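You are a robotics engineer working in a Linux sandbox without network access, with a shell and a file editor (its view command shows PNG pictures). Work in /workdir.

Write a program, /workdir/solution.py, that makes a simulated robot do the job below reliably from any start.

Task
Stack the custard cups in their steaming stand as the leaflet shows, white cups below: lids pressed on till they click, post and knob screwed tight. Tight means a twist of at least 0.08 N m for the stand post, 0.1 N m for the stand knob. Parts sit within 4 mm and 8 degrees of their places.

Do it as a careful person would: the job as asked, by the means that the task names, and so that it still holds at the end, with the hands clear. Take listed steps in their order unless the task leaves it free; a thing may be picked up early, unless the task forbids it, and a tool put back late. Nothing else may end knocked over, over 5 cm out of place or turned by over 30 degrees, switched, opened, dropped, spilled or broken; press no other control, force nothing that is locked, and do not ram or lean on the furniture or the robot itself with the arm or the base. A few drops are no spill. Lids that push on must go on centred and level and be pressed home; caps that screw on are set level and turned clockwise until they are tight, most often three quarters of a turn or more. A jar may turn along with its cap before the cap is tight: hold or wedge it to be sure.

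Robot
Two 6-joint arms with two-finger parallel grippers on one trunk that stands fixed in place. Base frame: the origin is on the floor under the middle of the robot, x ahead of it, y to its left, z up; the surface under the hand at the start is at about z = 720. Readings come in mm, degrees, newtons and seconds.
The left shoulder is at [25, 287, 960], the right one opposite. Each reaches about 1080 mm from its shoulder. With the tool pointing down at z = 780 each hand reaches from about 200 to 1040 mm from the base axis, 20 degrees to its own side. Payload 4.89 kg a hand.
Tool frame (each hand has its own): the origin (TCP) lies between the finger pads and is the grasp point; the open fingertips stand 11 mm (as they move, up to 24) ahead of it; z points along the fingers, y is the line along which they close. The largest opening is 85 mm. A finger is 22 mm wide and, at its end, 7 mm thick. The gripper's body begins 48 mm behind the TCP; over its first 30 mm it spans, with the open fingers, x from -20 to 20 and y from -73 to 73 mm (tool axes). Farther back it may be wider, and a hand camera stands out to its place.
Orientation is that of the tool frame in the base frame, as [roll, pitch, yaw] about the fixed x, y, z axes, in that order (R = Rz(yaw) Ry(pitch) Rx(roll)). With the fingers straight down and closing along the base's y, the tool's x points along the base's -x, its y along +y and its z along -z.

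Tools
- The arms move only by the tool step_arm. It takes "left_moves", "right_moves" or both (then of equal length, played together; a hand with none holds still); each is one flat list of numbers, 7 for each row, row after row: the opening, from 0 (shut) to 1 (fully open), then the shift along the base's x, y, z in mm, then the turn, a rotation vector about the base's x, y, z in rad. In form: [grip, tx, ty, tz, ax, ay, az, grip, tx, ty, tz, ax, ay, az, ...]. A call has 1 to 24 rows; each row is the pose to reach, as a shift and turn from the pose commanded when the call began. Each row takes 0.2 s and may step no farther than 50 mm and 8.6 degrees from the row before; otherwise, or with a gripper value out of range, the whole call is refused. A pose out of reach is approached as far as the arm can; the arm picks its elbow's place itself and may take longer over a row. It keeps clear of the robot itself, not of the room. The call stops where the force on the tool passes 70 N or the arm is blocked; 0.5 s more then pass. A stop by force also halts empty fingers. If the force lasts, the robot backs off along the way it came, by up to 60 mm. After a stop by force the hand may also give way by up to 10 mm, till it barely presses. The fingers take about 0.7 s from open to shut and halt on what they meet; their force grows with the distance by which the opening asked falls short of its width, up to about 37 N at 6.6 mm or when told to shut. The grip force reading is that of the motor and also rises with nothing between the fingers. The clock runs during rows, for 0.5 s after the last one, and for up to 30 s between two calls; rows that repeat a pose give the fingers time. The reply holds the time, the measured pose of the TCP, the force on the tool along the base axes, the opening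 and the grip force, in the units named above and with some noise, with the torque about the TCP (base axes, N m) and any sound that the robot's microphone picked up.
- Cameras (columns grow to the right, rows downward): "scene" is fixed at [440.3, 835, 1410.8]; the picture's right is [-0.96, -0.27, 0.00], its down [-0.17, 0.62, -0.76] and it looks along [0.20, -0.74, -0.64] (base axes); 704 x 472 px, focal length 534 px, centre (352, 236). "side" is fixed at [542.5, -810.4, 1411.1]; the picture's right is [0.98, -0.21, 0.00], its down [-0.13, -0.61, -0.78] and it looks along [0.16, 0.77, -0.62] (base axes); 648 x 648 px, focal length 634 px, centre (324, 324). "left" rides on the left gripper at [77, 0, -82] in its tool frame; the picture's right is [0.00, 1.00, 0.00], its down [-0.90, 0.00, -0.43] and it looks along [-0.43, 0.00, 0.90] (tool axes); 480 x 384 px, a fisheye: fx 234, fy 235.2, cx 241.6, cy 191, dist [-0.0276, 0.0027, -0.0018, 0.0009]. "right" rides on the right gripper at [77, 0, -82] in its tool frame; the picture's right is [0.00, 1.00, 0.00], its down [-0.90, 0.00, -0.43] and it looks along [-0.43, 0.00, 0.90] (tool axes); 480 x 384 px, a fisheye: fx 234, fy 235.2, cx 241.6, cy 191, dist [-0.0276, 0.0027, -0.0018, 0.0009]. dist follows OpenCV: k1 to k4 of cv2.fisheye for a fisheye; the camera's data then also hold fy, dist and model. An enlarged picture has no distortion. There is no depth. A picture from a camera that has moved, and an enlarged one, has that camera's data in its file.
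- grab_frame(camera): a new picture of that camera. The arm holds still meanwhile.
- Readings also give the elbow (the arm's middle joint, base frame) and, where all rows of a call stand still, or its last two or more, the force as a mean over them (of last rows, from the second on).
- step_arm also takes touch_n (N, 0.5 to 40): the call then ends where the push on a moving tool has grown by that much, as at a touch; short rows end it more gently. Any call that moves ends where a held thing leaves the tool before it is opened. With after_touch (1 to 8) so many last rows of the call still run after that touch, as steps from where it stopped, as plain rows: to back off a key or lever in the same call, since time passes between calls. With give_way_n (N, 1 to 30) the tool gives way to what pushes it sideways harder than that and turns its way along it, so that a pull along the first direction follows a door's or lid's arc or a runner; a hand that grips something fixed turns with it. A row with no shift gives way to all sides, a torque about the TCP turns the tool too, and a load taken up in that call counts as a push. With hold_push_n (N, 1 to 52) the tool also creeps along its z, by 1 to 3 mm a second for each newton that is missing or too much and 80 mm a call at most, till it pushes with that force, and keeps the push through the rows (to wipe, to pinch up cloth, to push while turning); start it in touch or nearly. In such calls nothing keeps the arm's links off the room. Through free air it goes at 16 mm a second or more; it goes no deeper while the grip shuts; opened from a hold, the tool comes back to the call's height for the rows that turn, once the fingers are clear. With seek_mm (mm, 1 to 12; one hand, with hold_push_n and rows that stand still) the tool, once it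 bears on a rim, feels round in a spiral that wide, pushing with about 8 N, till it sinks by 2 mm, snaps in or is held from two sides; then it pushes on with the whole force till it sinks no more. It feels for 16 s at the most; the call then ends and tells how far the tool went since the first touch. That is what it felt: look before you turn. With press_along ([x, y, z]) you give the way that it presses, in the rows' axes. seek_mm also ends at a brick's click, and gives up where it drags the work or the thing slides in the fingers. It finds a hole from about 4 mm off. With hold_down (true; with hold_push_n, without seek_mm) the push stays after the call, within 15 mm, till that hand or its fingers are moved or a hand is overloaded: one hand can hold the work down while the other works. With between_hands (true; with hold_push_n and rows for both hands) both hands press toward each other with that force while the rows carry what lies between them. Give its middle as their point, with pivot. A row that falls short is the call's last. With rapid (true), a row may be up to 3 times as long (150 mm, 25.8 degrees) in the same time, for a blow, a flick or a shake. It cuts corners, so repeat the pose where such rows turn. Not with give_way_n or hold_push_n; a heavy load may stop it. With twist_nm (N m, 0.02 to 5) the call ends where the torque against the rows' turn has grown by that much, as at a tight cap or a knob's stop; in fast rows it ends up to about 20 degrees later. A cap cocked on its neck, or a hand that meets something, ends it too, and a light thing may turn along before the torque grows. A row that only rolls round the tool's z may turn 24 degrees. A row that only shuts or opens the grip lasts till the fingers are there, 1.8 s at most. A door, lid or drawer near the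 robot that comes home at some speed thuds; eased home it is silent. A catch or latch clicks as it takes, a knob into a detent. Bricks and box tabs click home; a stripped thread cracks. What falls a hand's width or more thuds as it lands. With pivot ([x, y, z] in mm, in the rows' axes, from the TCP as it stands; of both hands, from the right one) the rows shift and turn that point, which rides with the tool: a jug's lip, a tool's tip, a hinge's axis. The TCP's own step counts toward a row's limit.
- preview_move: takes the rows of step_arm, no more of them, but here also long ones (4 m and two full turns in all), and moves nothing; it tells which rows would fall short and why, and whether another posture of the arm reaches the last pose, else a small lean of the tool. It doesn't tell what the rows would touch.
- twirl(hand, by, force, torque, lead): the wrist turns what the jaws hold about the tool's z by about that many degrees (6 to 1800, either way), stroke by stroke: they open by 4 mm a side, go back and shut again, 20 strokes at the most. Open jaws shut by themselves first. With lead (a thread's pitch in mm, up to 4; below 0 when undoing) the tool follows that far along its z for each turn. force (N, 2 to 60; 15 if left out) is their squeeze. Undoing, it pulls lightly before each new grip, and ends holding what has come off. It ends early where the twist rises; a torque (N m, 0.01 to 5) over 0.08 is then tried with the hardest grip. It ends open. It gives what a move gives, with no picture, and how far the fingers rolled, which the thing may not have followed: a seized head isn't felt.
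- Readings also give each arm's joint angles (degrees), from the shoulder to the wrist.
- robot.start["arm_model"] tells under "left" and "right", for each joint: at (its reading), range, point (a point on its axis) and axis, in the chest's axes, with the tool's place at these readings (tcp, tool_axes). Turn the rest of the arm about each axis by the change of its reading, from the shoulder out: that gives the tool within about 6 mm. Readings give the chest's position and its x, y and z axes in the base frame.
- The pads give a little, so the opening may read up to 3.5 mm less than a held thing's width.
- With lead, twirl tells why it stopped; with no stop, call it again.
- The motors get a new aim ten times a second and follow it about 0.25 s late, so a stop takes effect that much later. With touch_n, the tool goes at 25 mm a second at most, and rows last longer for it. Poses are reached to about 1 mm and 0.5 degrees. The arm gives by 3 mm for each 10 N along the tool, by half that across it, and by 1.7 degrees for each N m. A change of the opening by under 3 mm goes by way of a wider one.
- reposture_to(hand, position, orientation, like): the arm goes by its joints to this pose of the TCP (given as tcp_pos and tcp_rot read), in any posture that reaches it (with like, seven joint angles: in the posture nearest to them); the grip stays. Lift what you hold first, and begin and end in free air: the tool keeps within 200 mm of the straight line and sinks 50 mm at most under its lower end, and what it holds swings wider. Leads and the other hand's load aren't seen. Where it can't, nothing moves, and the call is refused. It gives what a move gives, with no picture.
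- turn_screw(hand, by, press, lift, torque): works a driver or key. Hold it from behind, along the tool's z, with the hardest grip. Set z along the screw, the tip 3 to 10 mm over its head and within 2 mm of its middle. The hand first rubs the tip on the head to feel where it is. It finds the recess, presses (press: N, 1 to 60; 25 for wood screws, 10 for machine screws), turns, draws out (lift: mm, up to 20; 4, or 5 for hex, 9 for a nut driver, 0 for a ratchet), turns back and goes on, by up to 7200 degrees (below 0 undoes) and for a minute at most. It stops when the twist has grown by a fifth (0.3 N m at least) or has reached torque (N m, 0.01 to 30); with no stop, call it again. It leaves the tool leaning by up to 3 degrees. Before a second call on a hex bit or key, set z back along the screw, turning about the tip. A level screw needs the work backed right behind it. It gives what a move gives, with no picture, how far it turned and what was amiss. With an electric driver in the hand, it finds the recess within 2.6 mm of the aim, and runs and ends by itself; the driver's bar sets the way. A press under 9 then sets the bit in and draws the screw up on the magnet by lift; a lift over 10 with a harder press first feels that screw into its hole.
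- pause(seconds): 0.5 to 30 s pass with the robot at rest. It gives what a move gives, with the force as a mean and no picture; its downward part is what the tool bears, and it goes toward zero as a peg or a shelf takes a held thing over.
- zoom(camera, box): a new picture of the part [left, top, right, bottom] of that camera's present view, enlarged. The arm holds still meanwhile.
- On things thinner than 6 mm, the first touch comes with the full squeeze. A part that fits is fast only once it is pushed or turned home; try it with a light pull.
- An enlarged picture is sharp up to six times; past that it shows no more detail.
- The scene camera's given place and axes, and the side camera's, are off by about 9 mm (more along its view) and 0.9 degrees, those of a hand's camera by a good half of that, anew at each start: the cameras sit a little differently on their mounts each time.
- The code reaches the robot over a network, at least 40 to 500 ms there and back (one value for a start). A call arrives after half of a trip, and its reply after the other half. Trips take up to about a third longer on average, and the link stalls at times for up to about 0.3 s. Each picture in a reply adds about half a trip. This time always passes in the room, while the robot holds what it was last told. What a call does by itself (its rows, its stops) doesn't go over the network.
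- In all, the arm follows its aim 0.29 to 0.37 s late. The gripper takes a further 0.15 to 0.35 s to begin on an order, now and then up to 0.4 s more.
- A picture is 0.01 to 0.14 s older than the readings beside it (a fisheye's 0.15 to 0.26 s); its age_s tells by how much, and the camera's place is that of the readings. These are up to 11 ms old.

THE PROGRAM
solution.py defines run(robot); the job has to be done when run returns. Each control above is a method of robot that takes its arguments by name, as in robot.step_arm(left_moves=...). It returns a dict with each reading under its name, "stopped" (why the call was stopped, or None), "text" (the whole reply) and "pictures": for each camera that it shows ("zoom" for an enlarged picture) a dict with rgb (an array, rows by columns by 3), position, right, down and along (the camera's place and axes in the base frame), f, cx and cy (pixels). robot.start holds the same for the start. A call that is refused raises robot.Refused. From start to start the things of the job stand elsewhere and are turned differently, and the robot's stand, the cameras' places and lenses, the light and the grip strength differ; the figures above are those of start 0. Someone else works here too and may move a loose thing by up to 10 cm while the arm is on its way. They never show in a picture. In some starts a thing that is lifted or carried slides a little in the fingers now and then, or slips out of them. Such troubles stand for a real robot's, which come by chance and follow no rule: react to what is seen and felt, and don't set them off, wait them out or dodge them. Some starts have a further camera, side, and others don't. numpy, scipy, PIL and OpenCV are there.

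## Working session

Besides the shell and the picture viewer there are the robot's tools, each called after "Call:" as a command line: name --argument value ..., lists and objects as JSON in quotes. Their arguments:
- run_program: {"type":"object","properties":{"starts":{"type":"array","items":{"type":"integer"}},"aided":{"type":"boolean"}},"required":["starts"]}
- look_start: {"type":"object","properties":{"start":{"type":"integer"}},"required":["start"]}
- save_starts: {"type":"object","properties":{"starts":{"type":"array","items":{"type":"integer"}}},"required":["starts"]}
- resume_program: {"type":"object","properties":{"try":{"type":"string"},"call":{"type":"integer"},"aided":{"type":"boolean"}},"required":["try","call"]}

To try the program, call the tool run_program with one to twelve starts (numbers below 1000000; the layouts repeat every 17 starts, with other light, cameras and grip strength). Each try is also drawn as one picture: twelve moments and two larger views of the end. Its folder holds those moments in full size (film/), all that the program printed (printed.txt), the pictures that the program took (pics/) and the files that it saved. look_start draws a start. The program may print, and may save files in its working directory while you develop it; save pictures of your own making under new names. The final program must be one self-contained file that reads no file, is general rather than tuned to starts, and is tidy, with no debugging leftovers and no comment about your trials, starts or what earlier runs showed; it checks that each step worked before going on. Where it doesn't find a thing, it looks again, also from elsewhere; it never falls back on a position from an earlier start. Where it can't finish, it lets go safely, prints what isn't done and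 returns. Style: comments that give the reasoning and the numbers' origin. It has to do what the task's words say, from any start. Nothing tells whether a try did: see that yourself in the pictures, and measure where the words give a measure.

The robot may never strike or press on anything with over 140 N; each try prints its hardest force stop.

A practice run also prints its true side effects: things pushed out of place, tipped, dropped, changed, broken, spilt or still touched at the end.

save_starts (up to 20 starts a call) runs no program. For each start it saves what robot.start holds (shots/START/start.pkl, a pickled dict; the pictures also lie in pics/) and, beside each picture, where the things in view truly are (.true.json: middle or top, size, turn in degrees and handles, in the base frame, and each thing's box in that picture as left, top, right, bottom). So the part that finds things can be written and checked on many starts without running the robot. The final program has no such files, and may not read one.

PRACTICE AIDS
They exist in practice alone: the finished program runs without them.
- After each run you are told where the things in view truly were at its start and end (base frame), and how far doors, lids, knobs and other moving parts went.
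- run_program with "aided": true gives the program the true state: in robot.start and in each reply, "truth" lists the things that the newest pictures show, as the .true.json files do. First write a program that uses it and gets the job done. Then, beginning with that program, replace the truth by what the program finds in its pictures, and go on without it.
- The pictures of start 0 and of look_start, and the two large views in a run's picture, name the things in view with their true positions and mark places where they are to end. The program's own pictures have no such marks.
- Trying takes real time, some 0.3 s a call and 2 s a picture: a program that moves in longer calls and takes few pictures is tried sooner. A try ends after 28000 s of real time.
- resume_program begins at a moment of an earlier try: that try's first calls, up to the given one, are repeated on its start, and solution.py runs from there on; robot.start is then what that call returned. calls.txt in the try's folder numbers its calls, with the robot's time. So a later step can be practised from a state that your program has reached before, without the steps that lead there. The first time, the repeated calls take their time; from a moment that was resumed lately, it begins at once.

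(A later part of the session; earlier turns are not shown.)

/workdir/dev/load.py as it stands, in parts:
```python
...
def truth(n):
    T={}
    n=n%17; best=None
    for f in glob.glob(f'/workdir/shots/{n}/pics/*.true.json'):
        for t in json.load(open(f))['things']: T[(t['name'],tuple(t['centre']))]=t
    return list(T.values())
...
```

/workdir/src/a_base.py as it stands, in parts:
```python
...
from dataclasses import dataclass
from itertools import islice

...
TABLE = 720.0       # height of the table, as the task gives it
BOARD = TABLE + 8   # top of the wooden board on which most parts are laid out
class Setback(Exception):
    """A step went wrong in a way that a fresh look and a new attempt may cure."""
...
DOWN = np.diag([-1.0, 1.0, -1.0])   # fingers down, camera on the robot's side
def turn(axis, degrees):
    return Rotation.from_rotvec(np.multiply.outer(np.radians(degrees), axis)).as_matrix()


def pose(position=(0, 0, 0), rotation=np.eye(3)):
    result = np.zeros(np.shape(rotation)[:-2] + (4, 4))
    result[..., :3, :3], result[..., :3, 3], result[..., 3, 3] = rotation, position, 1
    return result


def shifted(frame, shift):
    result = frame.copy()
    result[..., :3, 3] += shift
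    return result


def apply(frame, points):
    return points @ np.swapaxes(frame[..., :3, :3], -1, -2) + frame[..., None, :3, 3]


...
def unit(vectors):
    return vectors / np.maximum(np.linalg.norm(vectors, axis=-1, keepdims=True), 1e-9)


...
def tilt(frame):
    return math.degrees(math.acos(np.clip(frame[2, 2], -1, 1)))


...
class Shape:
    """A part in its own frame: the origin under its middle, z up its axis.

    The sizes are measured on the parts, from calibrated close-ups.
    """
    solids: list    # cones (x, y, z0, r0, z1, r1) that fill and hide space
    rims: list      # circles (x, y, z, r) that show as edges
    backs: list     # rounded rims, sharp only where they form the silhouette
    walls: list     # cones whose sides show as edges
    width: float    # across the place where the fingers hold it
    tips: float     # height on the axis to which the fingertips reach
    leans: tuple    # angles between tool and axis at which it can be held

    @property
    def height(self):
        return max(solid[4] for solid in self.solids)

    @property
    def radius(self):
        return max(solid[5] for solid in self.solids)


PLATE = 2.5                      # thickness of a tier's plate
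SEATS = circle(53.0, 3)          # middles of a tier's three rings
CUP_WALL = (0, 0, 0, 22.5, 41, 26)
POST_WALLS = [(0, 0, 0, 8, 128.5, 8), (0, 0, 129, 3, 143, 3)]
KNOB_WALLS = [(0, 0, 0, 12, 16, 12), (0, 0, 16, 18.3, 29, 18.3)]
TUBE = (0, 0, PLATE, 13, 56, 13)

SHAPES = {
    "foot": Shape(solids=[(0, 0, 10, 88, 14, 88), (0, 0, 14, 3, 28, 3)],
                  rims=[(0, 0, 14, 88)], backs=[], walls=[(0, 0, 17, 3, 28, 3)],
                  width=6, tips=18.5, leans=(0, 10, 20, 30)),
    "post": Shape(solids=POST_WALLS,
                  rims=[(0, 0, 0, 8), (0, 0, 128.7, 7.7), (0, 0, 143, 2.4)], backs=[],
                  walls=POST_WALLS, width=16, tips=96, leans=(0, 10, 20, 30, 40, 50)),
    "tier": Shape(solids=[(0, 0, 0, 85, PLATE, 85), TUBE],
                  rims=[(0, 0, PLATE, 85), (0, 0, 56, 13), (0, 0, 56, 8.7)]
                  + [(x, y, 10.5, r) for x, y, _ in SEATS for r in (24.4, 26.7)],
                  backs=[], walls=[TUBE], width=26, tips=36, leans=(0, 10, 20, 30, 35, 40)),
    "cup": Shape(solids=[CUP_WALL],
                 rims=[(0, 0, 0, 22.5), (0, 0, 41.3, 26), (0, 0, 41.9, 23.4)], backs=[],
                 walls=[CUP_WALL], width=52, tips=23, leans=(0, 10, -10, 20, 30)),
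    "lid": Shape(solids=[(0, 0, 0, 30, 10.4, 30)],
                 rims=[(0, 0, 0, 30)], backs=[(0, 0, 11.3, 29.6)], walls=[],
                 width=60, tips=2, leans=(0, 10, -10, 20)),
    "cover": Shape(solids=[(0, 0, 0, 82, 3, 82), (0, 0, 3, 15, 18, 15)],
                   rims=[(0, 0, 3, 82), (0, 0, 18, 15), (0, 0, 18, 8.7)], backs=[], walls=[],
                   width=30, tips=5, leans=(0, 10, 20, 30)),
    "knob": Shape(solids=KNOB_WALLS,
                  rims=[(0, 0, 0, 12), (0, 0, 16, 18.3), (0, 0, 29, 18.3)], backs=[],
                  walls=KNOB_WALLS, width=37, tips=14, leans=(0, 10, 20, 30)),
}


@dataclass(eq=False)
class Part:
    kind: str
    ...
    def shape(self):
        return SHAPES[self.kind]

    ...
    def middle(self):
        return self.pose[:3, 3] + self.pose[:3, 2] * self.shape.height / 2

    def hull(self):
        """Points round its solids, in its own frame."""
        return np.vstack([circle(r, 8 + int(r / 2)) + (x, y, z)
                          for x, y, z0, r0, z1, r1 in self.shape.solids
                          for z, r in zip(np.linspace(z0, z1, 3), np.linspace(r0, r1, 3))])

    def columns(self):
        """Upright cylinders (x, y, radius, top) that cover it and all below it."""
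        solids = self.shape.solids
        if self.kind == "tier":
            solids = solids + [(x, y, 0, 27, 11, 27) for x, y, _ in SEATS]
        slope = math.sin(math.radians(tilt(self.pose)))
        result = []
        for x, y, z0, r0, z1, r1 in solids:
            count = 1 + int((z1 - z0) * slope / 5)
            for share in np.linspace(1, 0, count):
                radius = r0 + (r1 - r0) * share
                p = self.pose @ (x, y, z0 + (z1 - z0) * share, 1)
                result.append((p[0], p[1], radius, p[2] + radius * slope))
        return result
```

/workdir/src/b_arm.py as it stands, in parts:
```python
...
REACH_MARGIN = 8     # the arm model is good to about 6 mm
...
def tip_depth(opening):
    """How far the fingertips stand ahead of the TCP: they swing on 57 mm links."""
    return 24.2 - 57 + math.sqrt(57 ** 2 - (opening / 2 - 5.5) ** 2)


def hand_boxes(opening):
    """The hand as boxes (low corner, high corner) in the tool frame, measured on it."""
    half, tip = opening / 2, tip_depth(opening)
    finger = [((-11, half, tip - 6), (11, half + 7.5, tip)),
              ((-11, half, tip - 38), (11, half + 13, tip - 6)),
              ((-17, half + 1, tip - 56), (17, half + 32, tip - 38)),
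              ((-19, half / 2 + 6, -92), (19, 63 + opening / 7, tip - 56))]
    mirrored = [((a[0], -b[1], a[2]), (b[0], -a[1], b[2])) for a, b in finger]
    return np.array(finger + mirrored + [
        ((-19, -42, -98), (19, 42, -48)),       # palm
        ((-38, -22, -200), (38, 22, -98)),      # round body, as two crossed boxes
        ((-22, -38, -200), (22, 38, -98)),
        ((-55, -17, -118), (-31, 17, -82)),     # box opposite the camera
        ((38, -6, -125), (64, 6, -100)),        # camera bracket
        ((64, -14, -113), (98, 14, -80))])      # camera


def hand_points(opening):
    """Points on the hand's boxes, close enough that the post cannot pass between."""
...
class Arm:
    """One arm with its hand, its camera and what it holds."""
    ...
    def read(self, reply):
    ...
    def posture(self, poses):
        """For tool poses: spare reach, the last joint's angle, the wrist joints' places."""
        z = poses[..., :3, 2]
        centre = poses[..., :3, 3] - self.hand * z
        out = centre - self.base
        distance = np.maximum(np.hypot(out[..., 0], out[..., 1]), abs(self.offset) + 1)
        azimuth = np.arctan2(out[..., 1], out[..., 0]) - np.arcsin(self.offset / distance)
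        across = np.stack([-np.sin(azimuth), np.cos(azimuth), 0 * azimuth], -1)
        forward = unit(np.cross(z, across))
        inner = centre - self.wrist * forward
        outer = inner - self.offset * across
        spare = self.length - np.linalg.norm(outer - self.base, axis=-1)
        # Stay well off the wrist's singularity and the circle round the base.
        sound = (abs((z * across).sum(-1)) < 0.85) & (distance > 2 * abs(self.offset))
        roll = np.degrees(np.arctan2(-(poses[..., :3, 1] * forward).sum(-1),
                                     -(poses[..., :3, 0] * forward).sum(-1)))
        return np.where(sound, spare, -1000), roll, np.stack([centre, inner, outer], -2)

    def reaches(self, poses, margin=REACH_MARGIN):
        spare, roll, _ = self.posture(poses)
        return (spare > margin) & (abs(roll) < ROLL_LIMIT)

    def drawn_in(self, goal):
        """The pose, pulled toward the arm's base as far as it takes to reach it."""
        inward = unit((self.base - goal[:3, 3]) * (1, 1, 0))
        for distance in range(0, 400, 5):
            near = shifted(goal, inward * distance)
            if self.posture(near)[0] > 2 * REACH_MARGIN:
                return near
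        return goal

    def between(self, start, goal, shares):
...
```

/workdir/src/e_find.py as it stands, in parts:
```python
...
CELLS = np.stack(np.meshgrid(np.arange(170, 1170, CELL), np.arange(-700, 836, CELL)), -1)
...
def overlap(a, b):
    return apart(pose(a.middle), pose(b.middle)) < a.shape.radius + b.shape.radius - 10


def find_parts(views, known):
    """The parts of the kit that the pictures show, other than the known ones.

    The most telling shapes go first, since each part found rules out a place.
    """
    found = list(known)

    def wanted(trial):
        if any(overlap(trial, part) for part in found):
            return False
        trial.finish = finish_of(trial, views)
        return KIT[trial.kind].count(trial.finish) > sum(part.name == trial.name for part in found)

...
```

```bash
cd /workdir; python - <<'E'
p='/workdir/src/a_base.py'; s=open(p).read()
a=s.index('    width: float'); b=s.index('    @property\n    def height')
s=s[:a]+'''    width: float    # across the place where the fingers hold it
    grip: float     # height of that place
    bite: float     # how far the fingertips reach past it
    leans: tuple    # angles between tool and axis at which it can be held, either way

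'''+s[b:]
a=s.index('SHAPES = {'); b=s.index('@dataclass(eq=False)')
s=s[:a]+'''SHAPES = {
    "foot": Shape(solids=[(0, 0, 10, 88, 14, 88), (0, 0, 14, 3, 28, 3)],
                  rims=[(0, 0, 14, 88)], backs=[], walls=[(0, 0, 17, 3, 28, 3)],
                  width=6, grip=24, bite=5, leans=()),
    "post": Shape(solids=POST_WALLS,
                  rims=[(0, 0, 0, 8), (0, 0, 128.7, 7.7), (0, 0, 143, 2.4)], backs=[],
                  walls=POST_WALLS, width=16, grip=108, bite=14, leans=(0, 10, 20, 30, 40, 50)),
    "tier": Shape(solids=[(0, 0, 0, 85, PLATE, 85), TUBE],
                  rims=[(0, 0, PLATE, 85), (0, 0, 56, 13), (0, 0, 56, 8.7)]
                  + [(x, y, 10.5, r) for x, y, _ in SEATS for r in (24.4, 26.7)],
                  backs=[], walls=[TUBE], width=26, grip=44, bite=11, leans=(0, 15, 30, 35, 40)),
    "cup": Shape(solids=[CUP_WALL],
                 rims=[(0, 0, 0, 22.5), (0, 0, 41.3, 26), (0, 0, 41.9, 23.4)], backs=[],
                 walls=[CUP_WALL], width=52, grip=35, bite=11, leans=(0, 10, 20, 30, 40)),
    "lid": Shape(solids=[(0, 0, 0, 30, 10.4, 30)],
                 rims=[(0, 0, 0, 30)], backs=[(0, 0, 11.3, 29.6)], walls=[],
                 width=60, grip=6, bite=4, leans=(0, 10, 20)),
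    "cover": Shape(solids=[(0, 0, 0, 82, 3, 82), (0, 0, 3, 15, 18, 15)],
                   rims=[(0, 0, 3, 82), (0, 0, 18, 15), (0, 0, 18, 8.7)], backs=[], walls=[],
                   width=30, grip=11.5, bite=6.5, leans=(0, 10, 20, 30)),
    "knob": Shape(solids=KNOB_WALLS,
                  rims=[(0, 0, 0, 12), (0, 0, 16, 18.3), (0, 0, 29, 18.3)], backs=[],
                  walls=KNOB_WALLS, width=37, grip=22.5, bite=8,
                  leans=(0, 10, 20, 30, 45, 90, 115)),
}


'''+s[b:]
s=s.replace('''        """Upright cylinders (x, y, radius, top) that cover it and all below it."""''','''        """Upright cylinders (x, y, radius, top) that cover it and all below it."""''')
s=s.replace('''        slope = math.sin(math.radians(tilt(self.pose)))
''','''        slope = math.hypot(*self.pose[:2, 2])
''')
s=s.replace('''    def hull(self):
        """Points round its solids, in its own frame."""''','''    @property
    def bottom(self):
        return apply(self.pose, self.hull())[:, 2].min()

    def hull(self):
        """Points round its solids, in its own frame."""''')
open(p,'w').write(s)
p='/workdir/src/b_arm.py'; s=open(p).read()
s=s.replace('''        # Stay well off the wrist's singularity and the circle round the base.
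        sound = (abs((z * across).sum(-1)) < 0.85) & (distance > 2 * abs(self.offset))''','''        # Stay well off the wrist's singularity, and off the base, where the elbow folds up.
        sound = ((abs((z * across).sum(-1)) < 0.85) & (distance > 2 * abs(self.offset))
                 & (spare < 0.75 * self.length))''')
s=s.replace('''    def drawn_in(self, goal):
        """The pose, pulled toward the arm's base as far as it takes to reach it."""
        inward = unit((self.base - goal[:3, 3]) * (1, 1, 0))
        for distance in range(0, 400, 5):
            near = shifted(goal, inward * distance)
            if self.posture(near)[0] > 2 * REACH_MARGIN:
                return near
        return goal
''','''    def drawn_in(self, goal, margin=REACH_MARGIN):
        """The pose, shifted toward or from the arm's base as little as it takes to reach it."""
        inward = unit((self.base - goal[:3, 3]) * (1, 1, 0))
        steps = np.outer(np.arange(0, 400, 4), (1, -1)).reshape(-1, 1)
        poses = pose(goal[:3, 3] + steps * inward, np.tile(goal[:3, :3], (len(steps), 1, 1)))
        return poses[np.argmax(self.posture(poses)[0] > margin)]
''')
s=s.replace('''def hand_boxes(opening):''','''def pointing(position, yaw=0, lean=0):
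    """A tool pose with the fingers down, leaning away from the camera's side."""
    return pose(position, turn(Z, yaw) @ turn(Y, -lean) @ DOWN)


def hand_boxes(opening):''')
open(p,'w').write(s)
p='/workdir/src/e_find.py'; s=open(p).read()
s=s.replace('''def find_parts(views, known):''','''def leaflet_gap(points, foot):
    """Distance to the space kept free for the leaflet, which leans back behind the foot.

    It is 480 wide and 280 high, and starts where the board ends, 95 behind the foot's axis.
    """
    x, y, z = np.moveaxis(points - (*foot.pose[:2, 3], TABLE), -1, 0)
    return np.maximum.reduce([0.88 * (95 + 0.53 * z - x), abs(y) - 270, z - 290])


def find_parts(views, known):''')
s=s.replace('''        if any(overlap(trial, part) for part in found):
            return False
''','''        # The leaflet's drawings look like parts.
        if any(overlap(trial, part) or part.kind == "foot" and leaflet_gap(trial.middle, part) < 0
               for part in found):
            return False
''')
open(p,'w').write(s)
E
cat > src/f_plan.py <<'E'


# ------------------------------------------------------------------ planning

SPINS = np.arange(0, 360, 10)
SLACK = 16      # how much wider than a part the fingers open
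ROOM = 3        # least gap between the hand and a part it is not to touch


def grasps(shape, lean, spins=SPINS):
    """Tool poses in a part's frame that hold it at this lean, one for each spin."""
    tool = pointing((0, 0, shape.grip), lean=lean)
    tool = shifted(tool, tool[:3, 2] * (shape.bite - tip_depth(shape.width)))
    # A leaning pad's corner must come no lower than the tip of an upright one.
    corner = shape.bite * -tool[2, 2] + 11 * abs(tool[2, 0])
    return pose(rotation=turn(Z, spins)) @ shifted(tool, Z * max(0, corner - shape.bite))


def both_ways(leans):
    return sorted({*leans, *(-lean for lean in leans)}, key=abs)


@dataclass
class Plan:
    cost: float
    arm: Arm
    lean: float
    spin: float


class Table:
    """What stands on the table, and where a hand has room among it."""

    def __init__(self, arms):
        self.arms = arms
        self.loose = []     # parts still to be stacked
        self.stack = []     # the foot and what sits on it, in order
        self.level = []     # spots known to lie on the board

    @property
    def parts(self):
        return self.stack + self.loose

    def gaps(self, points, without=None):
        """For each set of points, the least distance to a part, the leaflet or the robot."""
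        gaps = np.maximum(points[..., 0] - 165, points[..., 2] - 800)   # the robot's own stand
        if self.stack:
            gaps = np.minimum(gaps, leaflet_gap(points, self.stack[0]))
        low, high = points.reshape(-1, 3).min(0) - 80, points.reshape(-1, 3).max(0) + 80
        for part in self.parts:
            for x, y, radius, top in part.columns() if part is not without else ():
                if top > low[2] and (abs(np.clip((x, y), low[:2], high[:2]) - (x, y)) < radius).all():
                    level = np.hypot(points[..., 0] - x, points[..., 1] - y) - radius
                    gaps = np.minimum(gaps, np.maximum(level, points[..., 2] - top))
        return gaps.min(-1)

    def ground(self, points, part):
        """Height of the ground under points near a part, which may lie off the board."""
        if part is None or part.bottom > BOARD - 3 or not self.level:
            return BOARD
        spot = part.middle[:2]
        toward = unit(np.clip(spot, np.min(self.level, 0), np.max(self.level, 0)) - spot)
        return np.where((points[..., :2] - spot) @ toward > part.shape.radius - 3, BOARD, TABLE)

    def room(self, arm, poses, opening, part=None):
        """The gap that the hand and wrist have at each pose while they work on `part`."""
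        points, wrist = apply(poses, hand_points(opening)), arm.posture(poses)[2]
        ground = self.ground(points, part)
        if part is not None:    # a part that lies lower than expected shows that the ground does
            ground = np.minimum(ground, np.maximum(part.bottom, ground - 1.5))
        gaps = np.minimum(self.gaps(points, part), self.gaps(wrist) - 60)   # wrist joints' radius
        clear = ((points[..., 2] - ground).min(-1) > 0) & (wrist[..., 2].min(-1) > BOARD + 80)
        return np.where(clear, gaps, -1)

    def costs(self, arm, poses, part, rise):
        """How awkward it is to hold the part at each pose, and to go up from it by `rise`."""
        spare, roll, _ = arm.posture(poses)
        usable = arm.reaches(poses) & arm.reaches(shifted(poses, Z * rise))
        result = np.full(len(poses), np.inf)
        if usable.any():
            gaps = self.room(arm, poses[usable], part.shape.width + SLACK, part)
            result[usable] = np.where(gaps > ROOM, 12 - gaps.clip(max=12), np.inf)
        return result + abs(roll) / 60 + (40 - spare.clip(max=40)) / 10

    def plan(self, part, goal, rise):
        """The best arm and grasp to take a part straight to its goal, or None."""
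        plans = []
        for arm in self.arms:
            for lean in both_ways(part.shape.leans):
                holds = grasps(part.shape, lean)
                taking = self.costs(arm, part.pose @ holds, part, part.shape.height + 15)
                if taking.min() < np.inf:
                    # Round parts may land turned any way, a tier by thirds of a turn.
                    ways = len(SPINS) // 3 if part.kind == "tier" else 1
                    setting = self.costs(arm, goal @ holds, part, rise).reshape(-1, ways).min(0)
                    total = taking + np.resize(setting, len(SPINS)) + min(abs(lean), 50) / 6
                    plans.append(Plan(total.min(), arm, lean, SPINS[total.argmin()]))
        return min((plan for plan in plans if plan.cost < np.inf),
                   key=lambda plan: plan.cost, default=None)

    def free_spots(self, part):
        """Clear places on the board, those about equally near both arms first."""
        outline = cv2.convexHull(np.float32(self.level))
        spots = np.array([(x, y, BOARD) for x, y in CELLS[::15, ::15].reshape(-1, 2)
                          if cv2.pointPolygonTest(outline, (x, y), True) > 15])
        spots = spots[self.gaps(spots[:, None], part) > part.shape.radius + 20]
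        return sorted(spots, key=lambda spot: max(math.dist(spot, arm.base) for arm in self.arms))

    def relay(self, part, goal, rise):
        """A free place from which the part can be taken on, with the plan to bring it there."""
        spots = self.free_spots(part)[:40:3]
        for spot in spots:
            plan, first = self.plan(part, pose(spot), 40), part.pose
            part.pose = pose(spot)
            onward = plan and self.plan(part, goal, rise)
            part.pose = first
            if onward:
                return pose(spot), plan
        raise Setback(f"no arm can bring the {part.name} to its place")

    def route(self, arm, goal):
        """Waypoints to the goal: the lowest way that keeps hand and load clear of everything."""
        cloud = hand_points(arm.grip)
        if arm.load:
            cloud = np.vstack([cloud, apply(arm.hold, arm.load.hull())])

        def gap(poses):
            points = apply(np.array(poses), cloud)
            return min(self.gaps(points, arm.load).min(), points[..., 2].min() - BOARD)

        needed = min(gap([arm.pose, goal]) - 1, 20)
        for lift, margin in product((0, 35, 70, 120, 180, 250), (REACH_MARGIN, 60, 160)):
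            height = max(arm.pose[2, 3], goal[2, 3]) + lift
            way = [arm.drawn_in(shifted(end, Z * (height - end[2, 3])), margin)
                   for end in (arm.pose, goal)] + [goal]
            way = [end for end, last in zip(way, [arm.pose] + way) if not np.allclose(end, last)]
            rows = arm.rows(way, 15)
            if (arm.posture(np.array(rows))[0][2:] > 0).all() and gap(rows) >= needed:
                return way
        raise Setback(f"the {arm.side} hand has no clear way")
E
sed -i 's/from itertools import islice/from itertools import islice, product/' src/a_base.py
cat > dev/t_plan.py <<'E'
exec(open('/workdir/dev/load.py').read())
M=pickle.load(open('/tmp/mounts.pkl','rb'))
NM={'stand foot':('foot','pierced'),'cup tier':('tier',''),'vanilla custard cup':('cup','white'),'chocolate custard cup':('cup','brown'),'drip cover':('cover',''),'stand post':('post',''),'cup lid':('lid','')}
for n in map(int,sys.argv[1:]):
    robot=types.SimpleNamespace(start=pickle.load(open(f'/workdir/shots/{n}/start.pkl','rb')))
    arms=[Arm(robot,s) for s in ('left','right')]; T=Table(arms); lids=0
    for t in truth(n):
        k,f=NM[t['name']]
        if k=='lid': f='yellow' if lids<3 else 'teal'; lids+=1
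        c=np.array(t['centre']); h={'foot':28,'tier':56,'cup':42,'cover':18,'post':143,'lid':12}[k]
        p=Part(k,pose(c-(0,0,h/2),turn(Z,t['yaw']+270)),f)
        (T.stack if k=='foot' else T.loose).append(p)
    T.level=[p.pose[:2,3] for p in T.parts if p.pose[2,3]>727]
    F=T.stack[0].pose[:3,3]; out=[]; t0=time.time()
    def at(z,xy=(0,0,0)): return pose(F+(0,0,z),turn(Z,180))@pose(xy)
    steps=[('post',at(16.5),40)]
    for z,c,l in ((14,'white','yellow'),(70,'brown','teal')):
        steps+=[('tier',at(z),170-z)]+[(c+' cup',at(z+2.5,s),50) for s in SEATS[::-1]]+[(l+' lid',at(z+35,s),30) for s in SEATS[::-1]]
    steps+=[('cover',at(126),45)]
    for name,g,rise in steps:
        ps=[p for p in T.loose if p.name==name]
        if not ps: continue
        pl=[(T.plan(p,g,rise),p) for p in ps]; ok=[x for x in pl if x[0]]; s=name[:1]+name[-3:][0]+':' if ' ' in name else name+':'
        if ok: plan,p=min(ok,key=lambda x:x[0].cost)
        else:
            p=ps[0]
            try:
                spot,plan=T.relay(p,g,rise); s+=f'{plan.arm.side[0]}{plan.lean}>'; p.pose=spot; plan=T.plan(p,g,rise)
            except Setback: plan=None
        s+=f'{plan.arm.side[0]}{plan.lean}/{plan.cost:.0f}' if plan else 'FAIL'
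        T.loose.remove(p); p.pose=g; T.stack.append(p); out.append(s)
    print(n,' '.join(out),round(time.time()-t0))
E
(python dev/t_plan.py 0 1 2 3 4 5 6 7 > /tmp/o1 2>&1 &  python dev/t_plan.py 8 9 10 11 12 13 14 15 16 > /tmp/o2 2>&1; wait); cat /tmp/o1 /tmp/o2
```

```text
0 post:r10/2 tier:l35/7 wc:l0/3 wc:r-10/4 wc:r0/3 yl:l10/3 yl:r10/3 yl:l10/2 tier:l0/0 bc:l0/1 bc:r10/3 bc:r0/0 tl:l0/1 tl:l10/2 cover:l0/2 13
1 post:r20/3 tier:r35/7 wc:l-10/2 wc:l0/3 wc:l0/3 yl:l-10/2 yl:l0/3 yl:l10/2 tier:l0/0 bc:l0/0 bc:l0/0 bc:l0/0 tl:l0/1 tl:l10/5 cover:l0/2 15
2 post:r20/3 tier:r35/7 wc:l-10/4 wc:r20/5 wc:l0/3 yl:l10/3 yl:r20/5 yl:l10/2 tier:l15/3 bc:l10/4 bc:l20/4 bc:r40/15 tl:l10/3 tl:r20/5 cover:l10/4 13
3 post:r20/4 tier:l35/7 wc:l0/3 wc:r30/7 wc:l0/3 yl:l10/3 yl:r20/7 yl:l10/2 tier:l15/4 bc:l0/1 bc:r30/7 bc:r10/2 tl:l0/1 tl:l10/2 cover:l0/2 12
4 post:r40/8 tier:l35/7 wc:l20/5 wc:FAIL wc:l20/3 yl:l10/5 yl:l10/13 yl:l10/2 tier:l15/3 bc:l10/5 bc:l20/4 bc:r30/5 tl:l10/4 tl:l20/6 cover:l10/4 21
5 post:r30/5 tier:r35/7 wc:l0/3 wc:l0/5 wc:l0/3 yl:l10/3 yl:l0/5 yl:l10/2 tier:l0/0 bc:l0/1 bc:r40/9 bc:r20/3 tl:l0/1 tl:l10/2 cover:l0/2 14
6 post:l0/0 tier:l-35/7 wc:l-10/2 wc:l-10/2 wc:r0/3 yl:r-10/2 yl:l-10/2 yl:r10/2 tier:l0/0 bc:r0/0 bc:l0/0 bc:l0/0 tl:r0/0 tl:l0/0 cover:l-10/4 26
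7 post:r50/8 tier:l35/7 wc:l20/7 wc:FAIL wc:l20/3 yl:l20/6 yl:FAIL yl:l10/2 tier:l15/3 bc:l20/7 bc:r0>l20/5 bc:r30/5 tl:l20/6 tl:l20/7 cover:l10/4 29
8 post:r10/2 tier:l35/7 wc:l0/3 wc:r-10/4 wc:l0/3 yl:l10/3 yl:r10/3 yl:r10/2 tier:l0/0 bc:l0/1 bc:l10/2 bc:r0/0 tl:l0/1 tl:l10/2 cover:l0/2 14
9 post:r50/11 tier:l35/7 wc:l-10/5 wc:FAIL wc:l20/3 yl:l10/5 yl:l10/11 yl:l10/2 tier:l30/5 bc:l10/3 bc:l10/4 bc:r40/7 tl:l10/3 tl:l10/4 cover:l10/4 19
10 post:r50/10 tier:l35/7 wc:l20/5 wc:FAIL wc:l20/3 yl:l10/4 yl:l10/11 yl:l10/2 tier:l15/3 bc:l10/3 bc:l10/4 bc:r40/7 tl:l10/3 tl:l10/4 cover:l10/4 23
11 post:l20/3 tier:r35/7 wc:l-10/2 wc:l-10/2 wc:r20/3 yl:l-10/2 yl:l-10/3 yl:l10/2 tier:l0/0 bc:l0/0 bc:l0/0 bc:l10/2 tl:l0/0 tl:l0/0 cover:l0/2 17
12 post:r40/7 tier:l35/7 wc:l0/3 wc:l0/3 wc:l20/3 yl:l10/3 yl:l0/3 yl:l10/2 tier:l0/0 bc:l0/0 bc:l0/1 bc:l10/3 tl:l0/0 tl:r0>l0/2 cover:l0/2 14
13 post:r10/2 tier:l35/7 wc:l0/3 wc:r-10/4 wc:l0/3 yl:l10/3 yl:r10/3 yl:l10/2 tier:l0/0 bc:l0/1 bc:r0/3 bc:r0/0 tl:l0/1 tl:r10/3 cover:l0/2 17
14 post:r10/2 tier:l35/7 wc:l-10/2 wc:l0/3 wc:r0/3 yl:l-10/2 yl:l0/3 yl:l10/2 tier:l0/0 bc:l0/1 bc:l0/0 bc:r0/0 tl:l10/4 tl:r10/4 cover:l0/2 15
15 post:r20/3 tier:r35/7 wc:l-10/2 wc:l0/4 wc:l0/3 yl:l-10/2 yl:l0/3 yl:l10/2 tier:l0/0 bc:l0/1 bc:l10/2 bc:r10/2 tl:l0/0 tl:l0/0 cover:l0/2 15
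16 post:r20/3 tier:r35/7 wc:l-10/2 wc:l-10/2 wc:l20/3 yl:l-10/2 yl:l-10/2 yl:l10/2 tier:l0/0 bc:l0/0 bc:l0/0 bc:r10/2 tl:l0/0 tl:l0/0 cover:l0/2 16
```

```bash
cd /workdir; cat > /tmp/c.py <<'E'
exec(open('/workdir/dev/load.py').read())
robot=types.SimpleNamespace(start=pickle.load(open(f'/workdir/shots/7/start.pkl','rb')))
arms=[Arm(robot,s) for s in ('left','right')]; T=Table(arms)
for F in [(940,143),(928,140),(931,199),(918,150),(900,155)]:
    F=np.array((*F,728.)); T.stack=[Part('foot',pose(F)),Part('post',pose(F+(0,0,16.5)))]
    for kind,z,rise in (('cup',16.5,50),('lid',49,30)):
        out=[]
        for a in range(-110,90,10):
            g=pose(F+turn(Z,a)@X*53+(0,0,z)); p=Part(kind,g); best=(-1,'--')
            for arm in arms:
                for lean in both_ways((0,5,10,15,20,30,40,50) if kind=='cup' else (0,5,10,15,20)):
                    P=g@grasps(p.shape,lean,np.arange(0,360,5)); ok=arm.reaches(P)&arm.reaches(shifted(P,Z*rise))
                    if ok.any():
                        gap=T.room(arm,P[ok],p.shape.width+10,p).max()
                        if min(gap,8)>best[0]: best=(min(gap,8),f'{arm.side[0]}{lean}')
            out.append(f'{a}:{best[1]}/{best[0]:.0f}')
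        print(F[:2],kind,' '.join(out))
E
python /tmp/c.py
```

```text
[940. 143.] cup -110:l5/8 -100:l10/8 -90:l15/8 -80:l-30/8 -70:r40/8 -60:r-50/8 -50:r50/3 -40:l15/1 -30:l15/2 -20:l15/2 -10:l15/2 0:l15/1 10:l15/1 20:l15/1 30:l50/5 40:l40/8 50:l-20/8 60:l10/8 70:l10/8 80:l5/8
[940. 143.] lid -110:l5/8 -100:l10/8 -90:l15/8 -80:l-20/8 -70:l15/1 -60:l15/2 -50:l15/2 -40:l15/2 -30:l15/2 -20:l15/2 -10:l15/2 0:l15/2 10:l15/2 20:l15/2 30:l15/1 40:l-20/5 50:l-20/8 60:l10/8 70:l5/8 80:l5/8
[928. 140.] cup -110:l5/8 -100:l5/8 -90:l10/8 -80:l-20/8 -70:r40/8 -60:r40/8 -50:r-50/5 -40:l15/2 -30:l15/2 -20:l15/2 -10:l15/2 0:l15/2 10:l15/2 20:l10/2 30:l-50/7 40:l-30/8 50:l15/8 60:l10/8 70:l5/8 80:l0/8
[928. 140.] lid -110:l5/8 -100:l5/8 -90:l10/8 -80:l15/8 -70:l-20/5 -60:l10/4 -50:l15/2 -40:l15/2 -30:l15/2 -20:l15/2 -10:l15/2 0:l15/2 10:l15/2 20:l10/4 30:l10/4 40:l-20/8 50:l10/8 60:l5/8 70:l5/8 80:l0/8
[931. 199.] cup -110:l0/8 -100:l0/8 -90:l5/8 -80:l10/8 -70:l15/8 -60:l-50/7 -50:l10/3 -40:l10/3 -30:l10/3 -20:l10/3 -10:l10/3 0:l10/3 10:l10/3 20:l10/3 30:l50/5 40:l-20/8 50:l10/8 60:l5/8 70:l0/8 80:l0/8
[931. 199.] lid -110:l0/8 -100:l0/8 -90:l5/8 -80:l5/8 -70:l15/8 -60:l20/5 -50:l10/4 -40:l10/4 -30:l10/4 -20:l10/4 -10:l10/4 0:l10/4 10:l10/4 20:l10/4 30:l10/4 40:l-20/8 50:l10/8 60:l5/8 70:l0/8 80:l0/8
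[918. 150.] cup -110:l0/8 -100:l0/8 -90:l5/8 -80:l10/8 -70:l-30/8 -60:r40/8 -50:r-50/7 -40:l10/3 -30:l10/3 -20:l10/3 -10:l10/3 0:l10/3 10:l10/3 20:l10/3 30:l-50/7 40:l15/8 50:l10/8 60:l5/8 70:l0/8 80:l0/8
[918. 150.] lid -110:l0/8 -100:l0/8 -90:l5/8 -80:l10/8 -70:l-20/8 -60:l10/4 -50:l10/4 -40:l10/4 -30:l10/4 -20:l10/4 -10:l10/4 0:l10/4 10:l10/4 20:l10/4 30:l-20/5 40:l15/8 50:l5/8 60:l5/8 70:l0/8 80:l0/8
[900. 155.] cup -110:l0/8 -100:l0/8 -90:l0/8 -80:l0/8 -70:l10/8 -60:r40/8 -50:r-50/8 -40:l5/6 -30:l10/3 -20:l10/3 -10:l10/3 0:l10/3 10:l5/6 20:l5/6 30:l15/8 40:l5/8 50:l0/8 60:l0/8 70:l0/8 80:l0/8
[900. 155.] lid -110:l0/8 -100:l0/8 -90:l0/8 -80:l0/8 -70:l5/8 -60:l-20/8 -50:l5/6 -40:l5/6 -30:l5/6 -20:l5/5 -10:l5/5 0:l5/6 10:l5/6 20:l5/6 30:l10/8 40:l0/8 50:l0/8 60:l0/8 70:l0/8 80:l0/8
```

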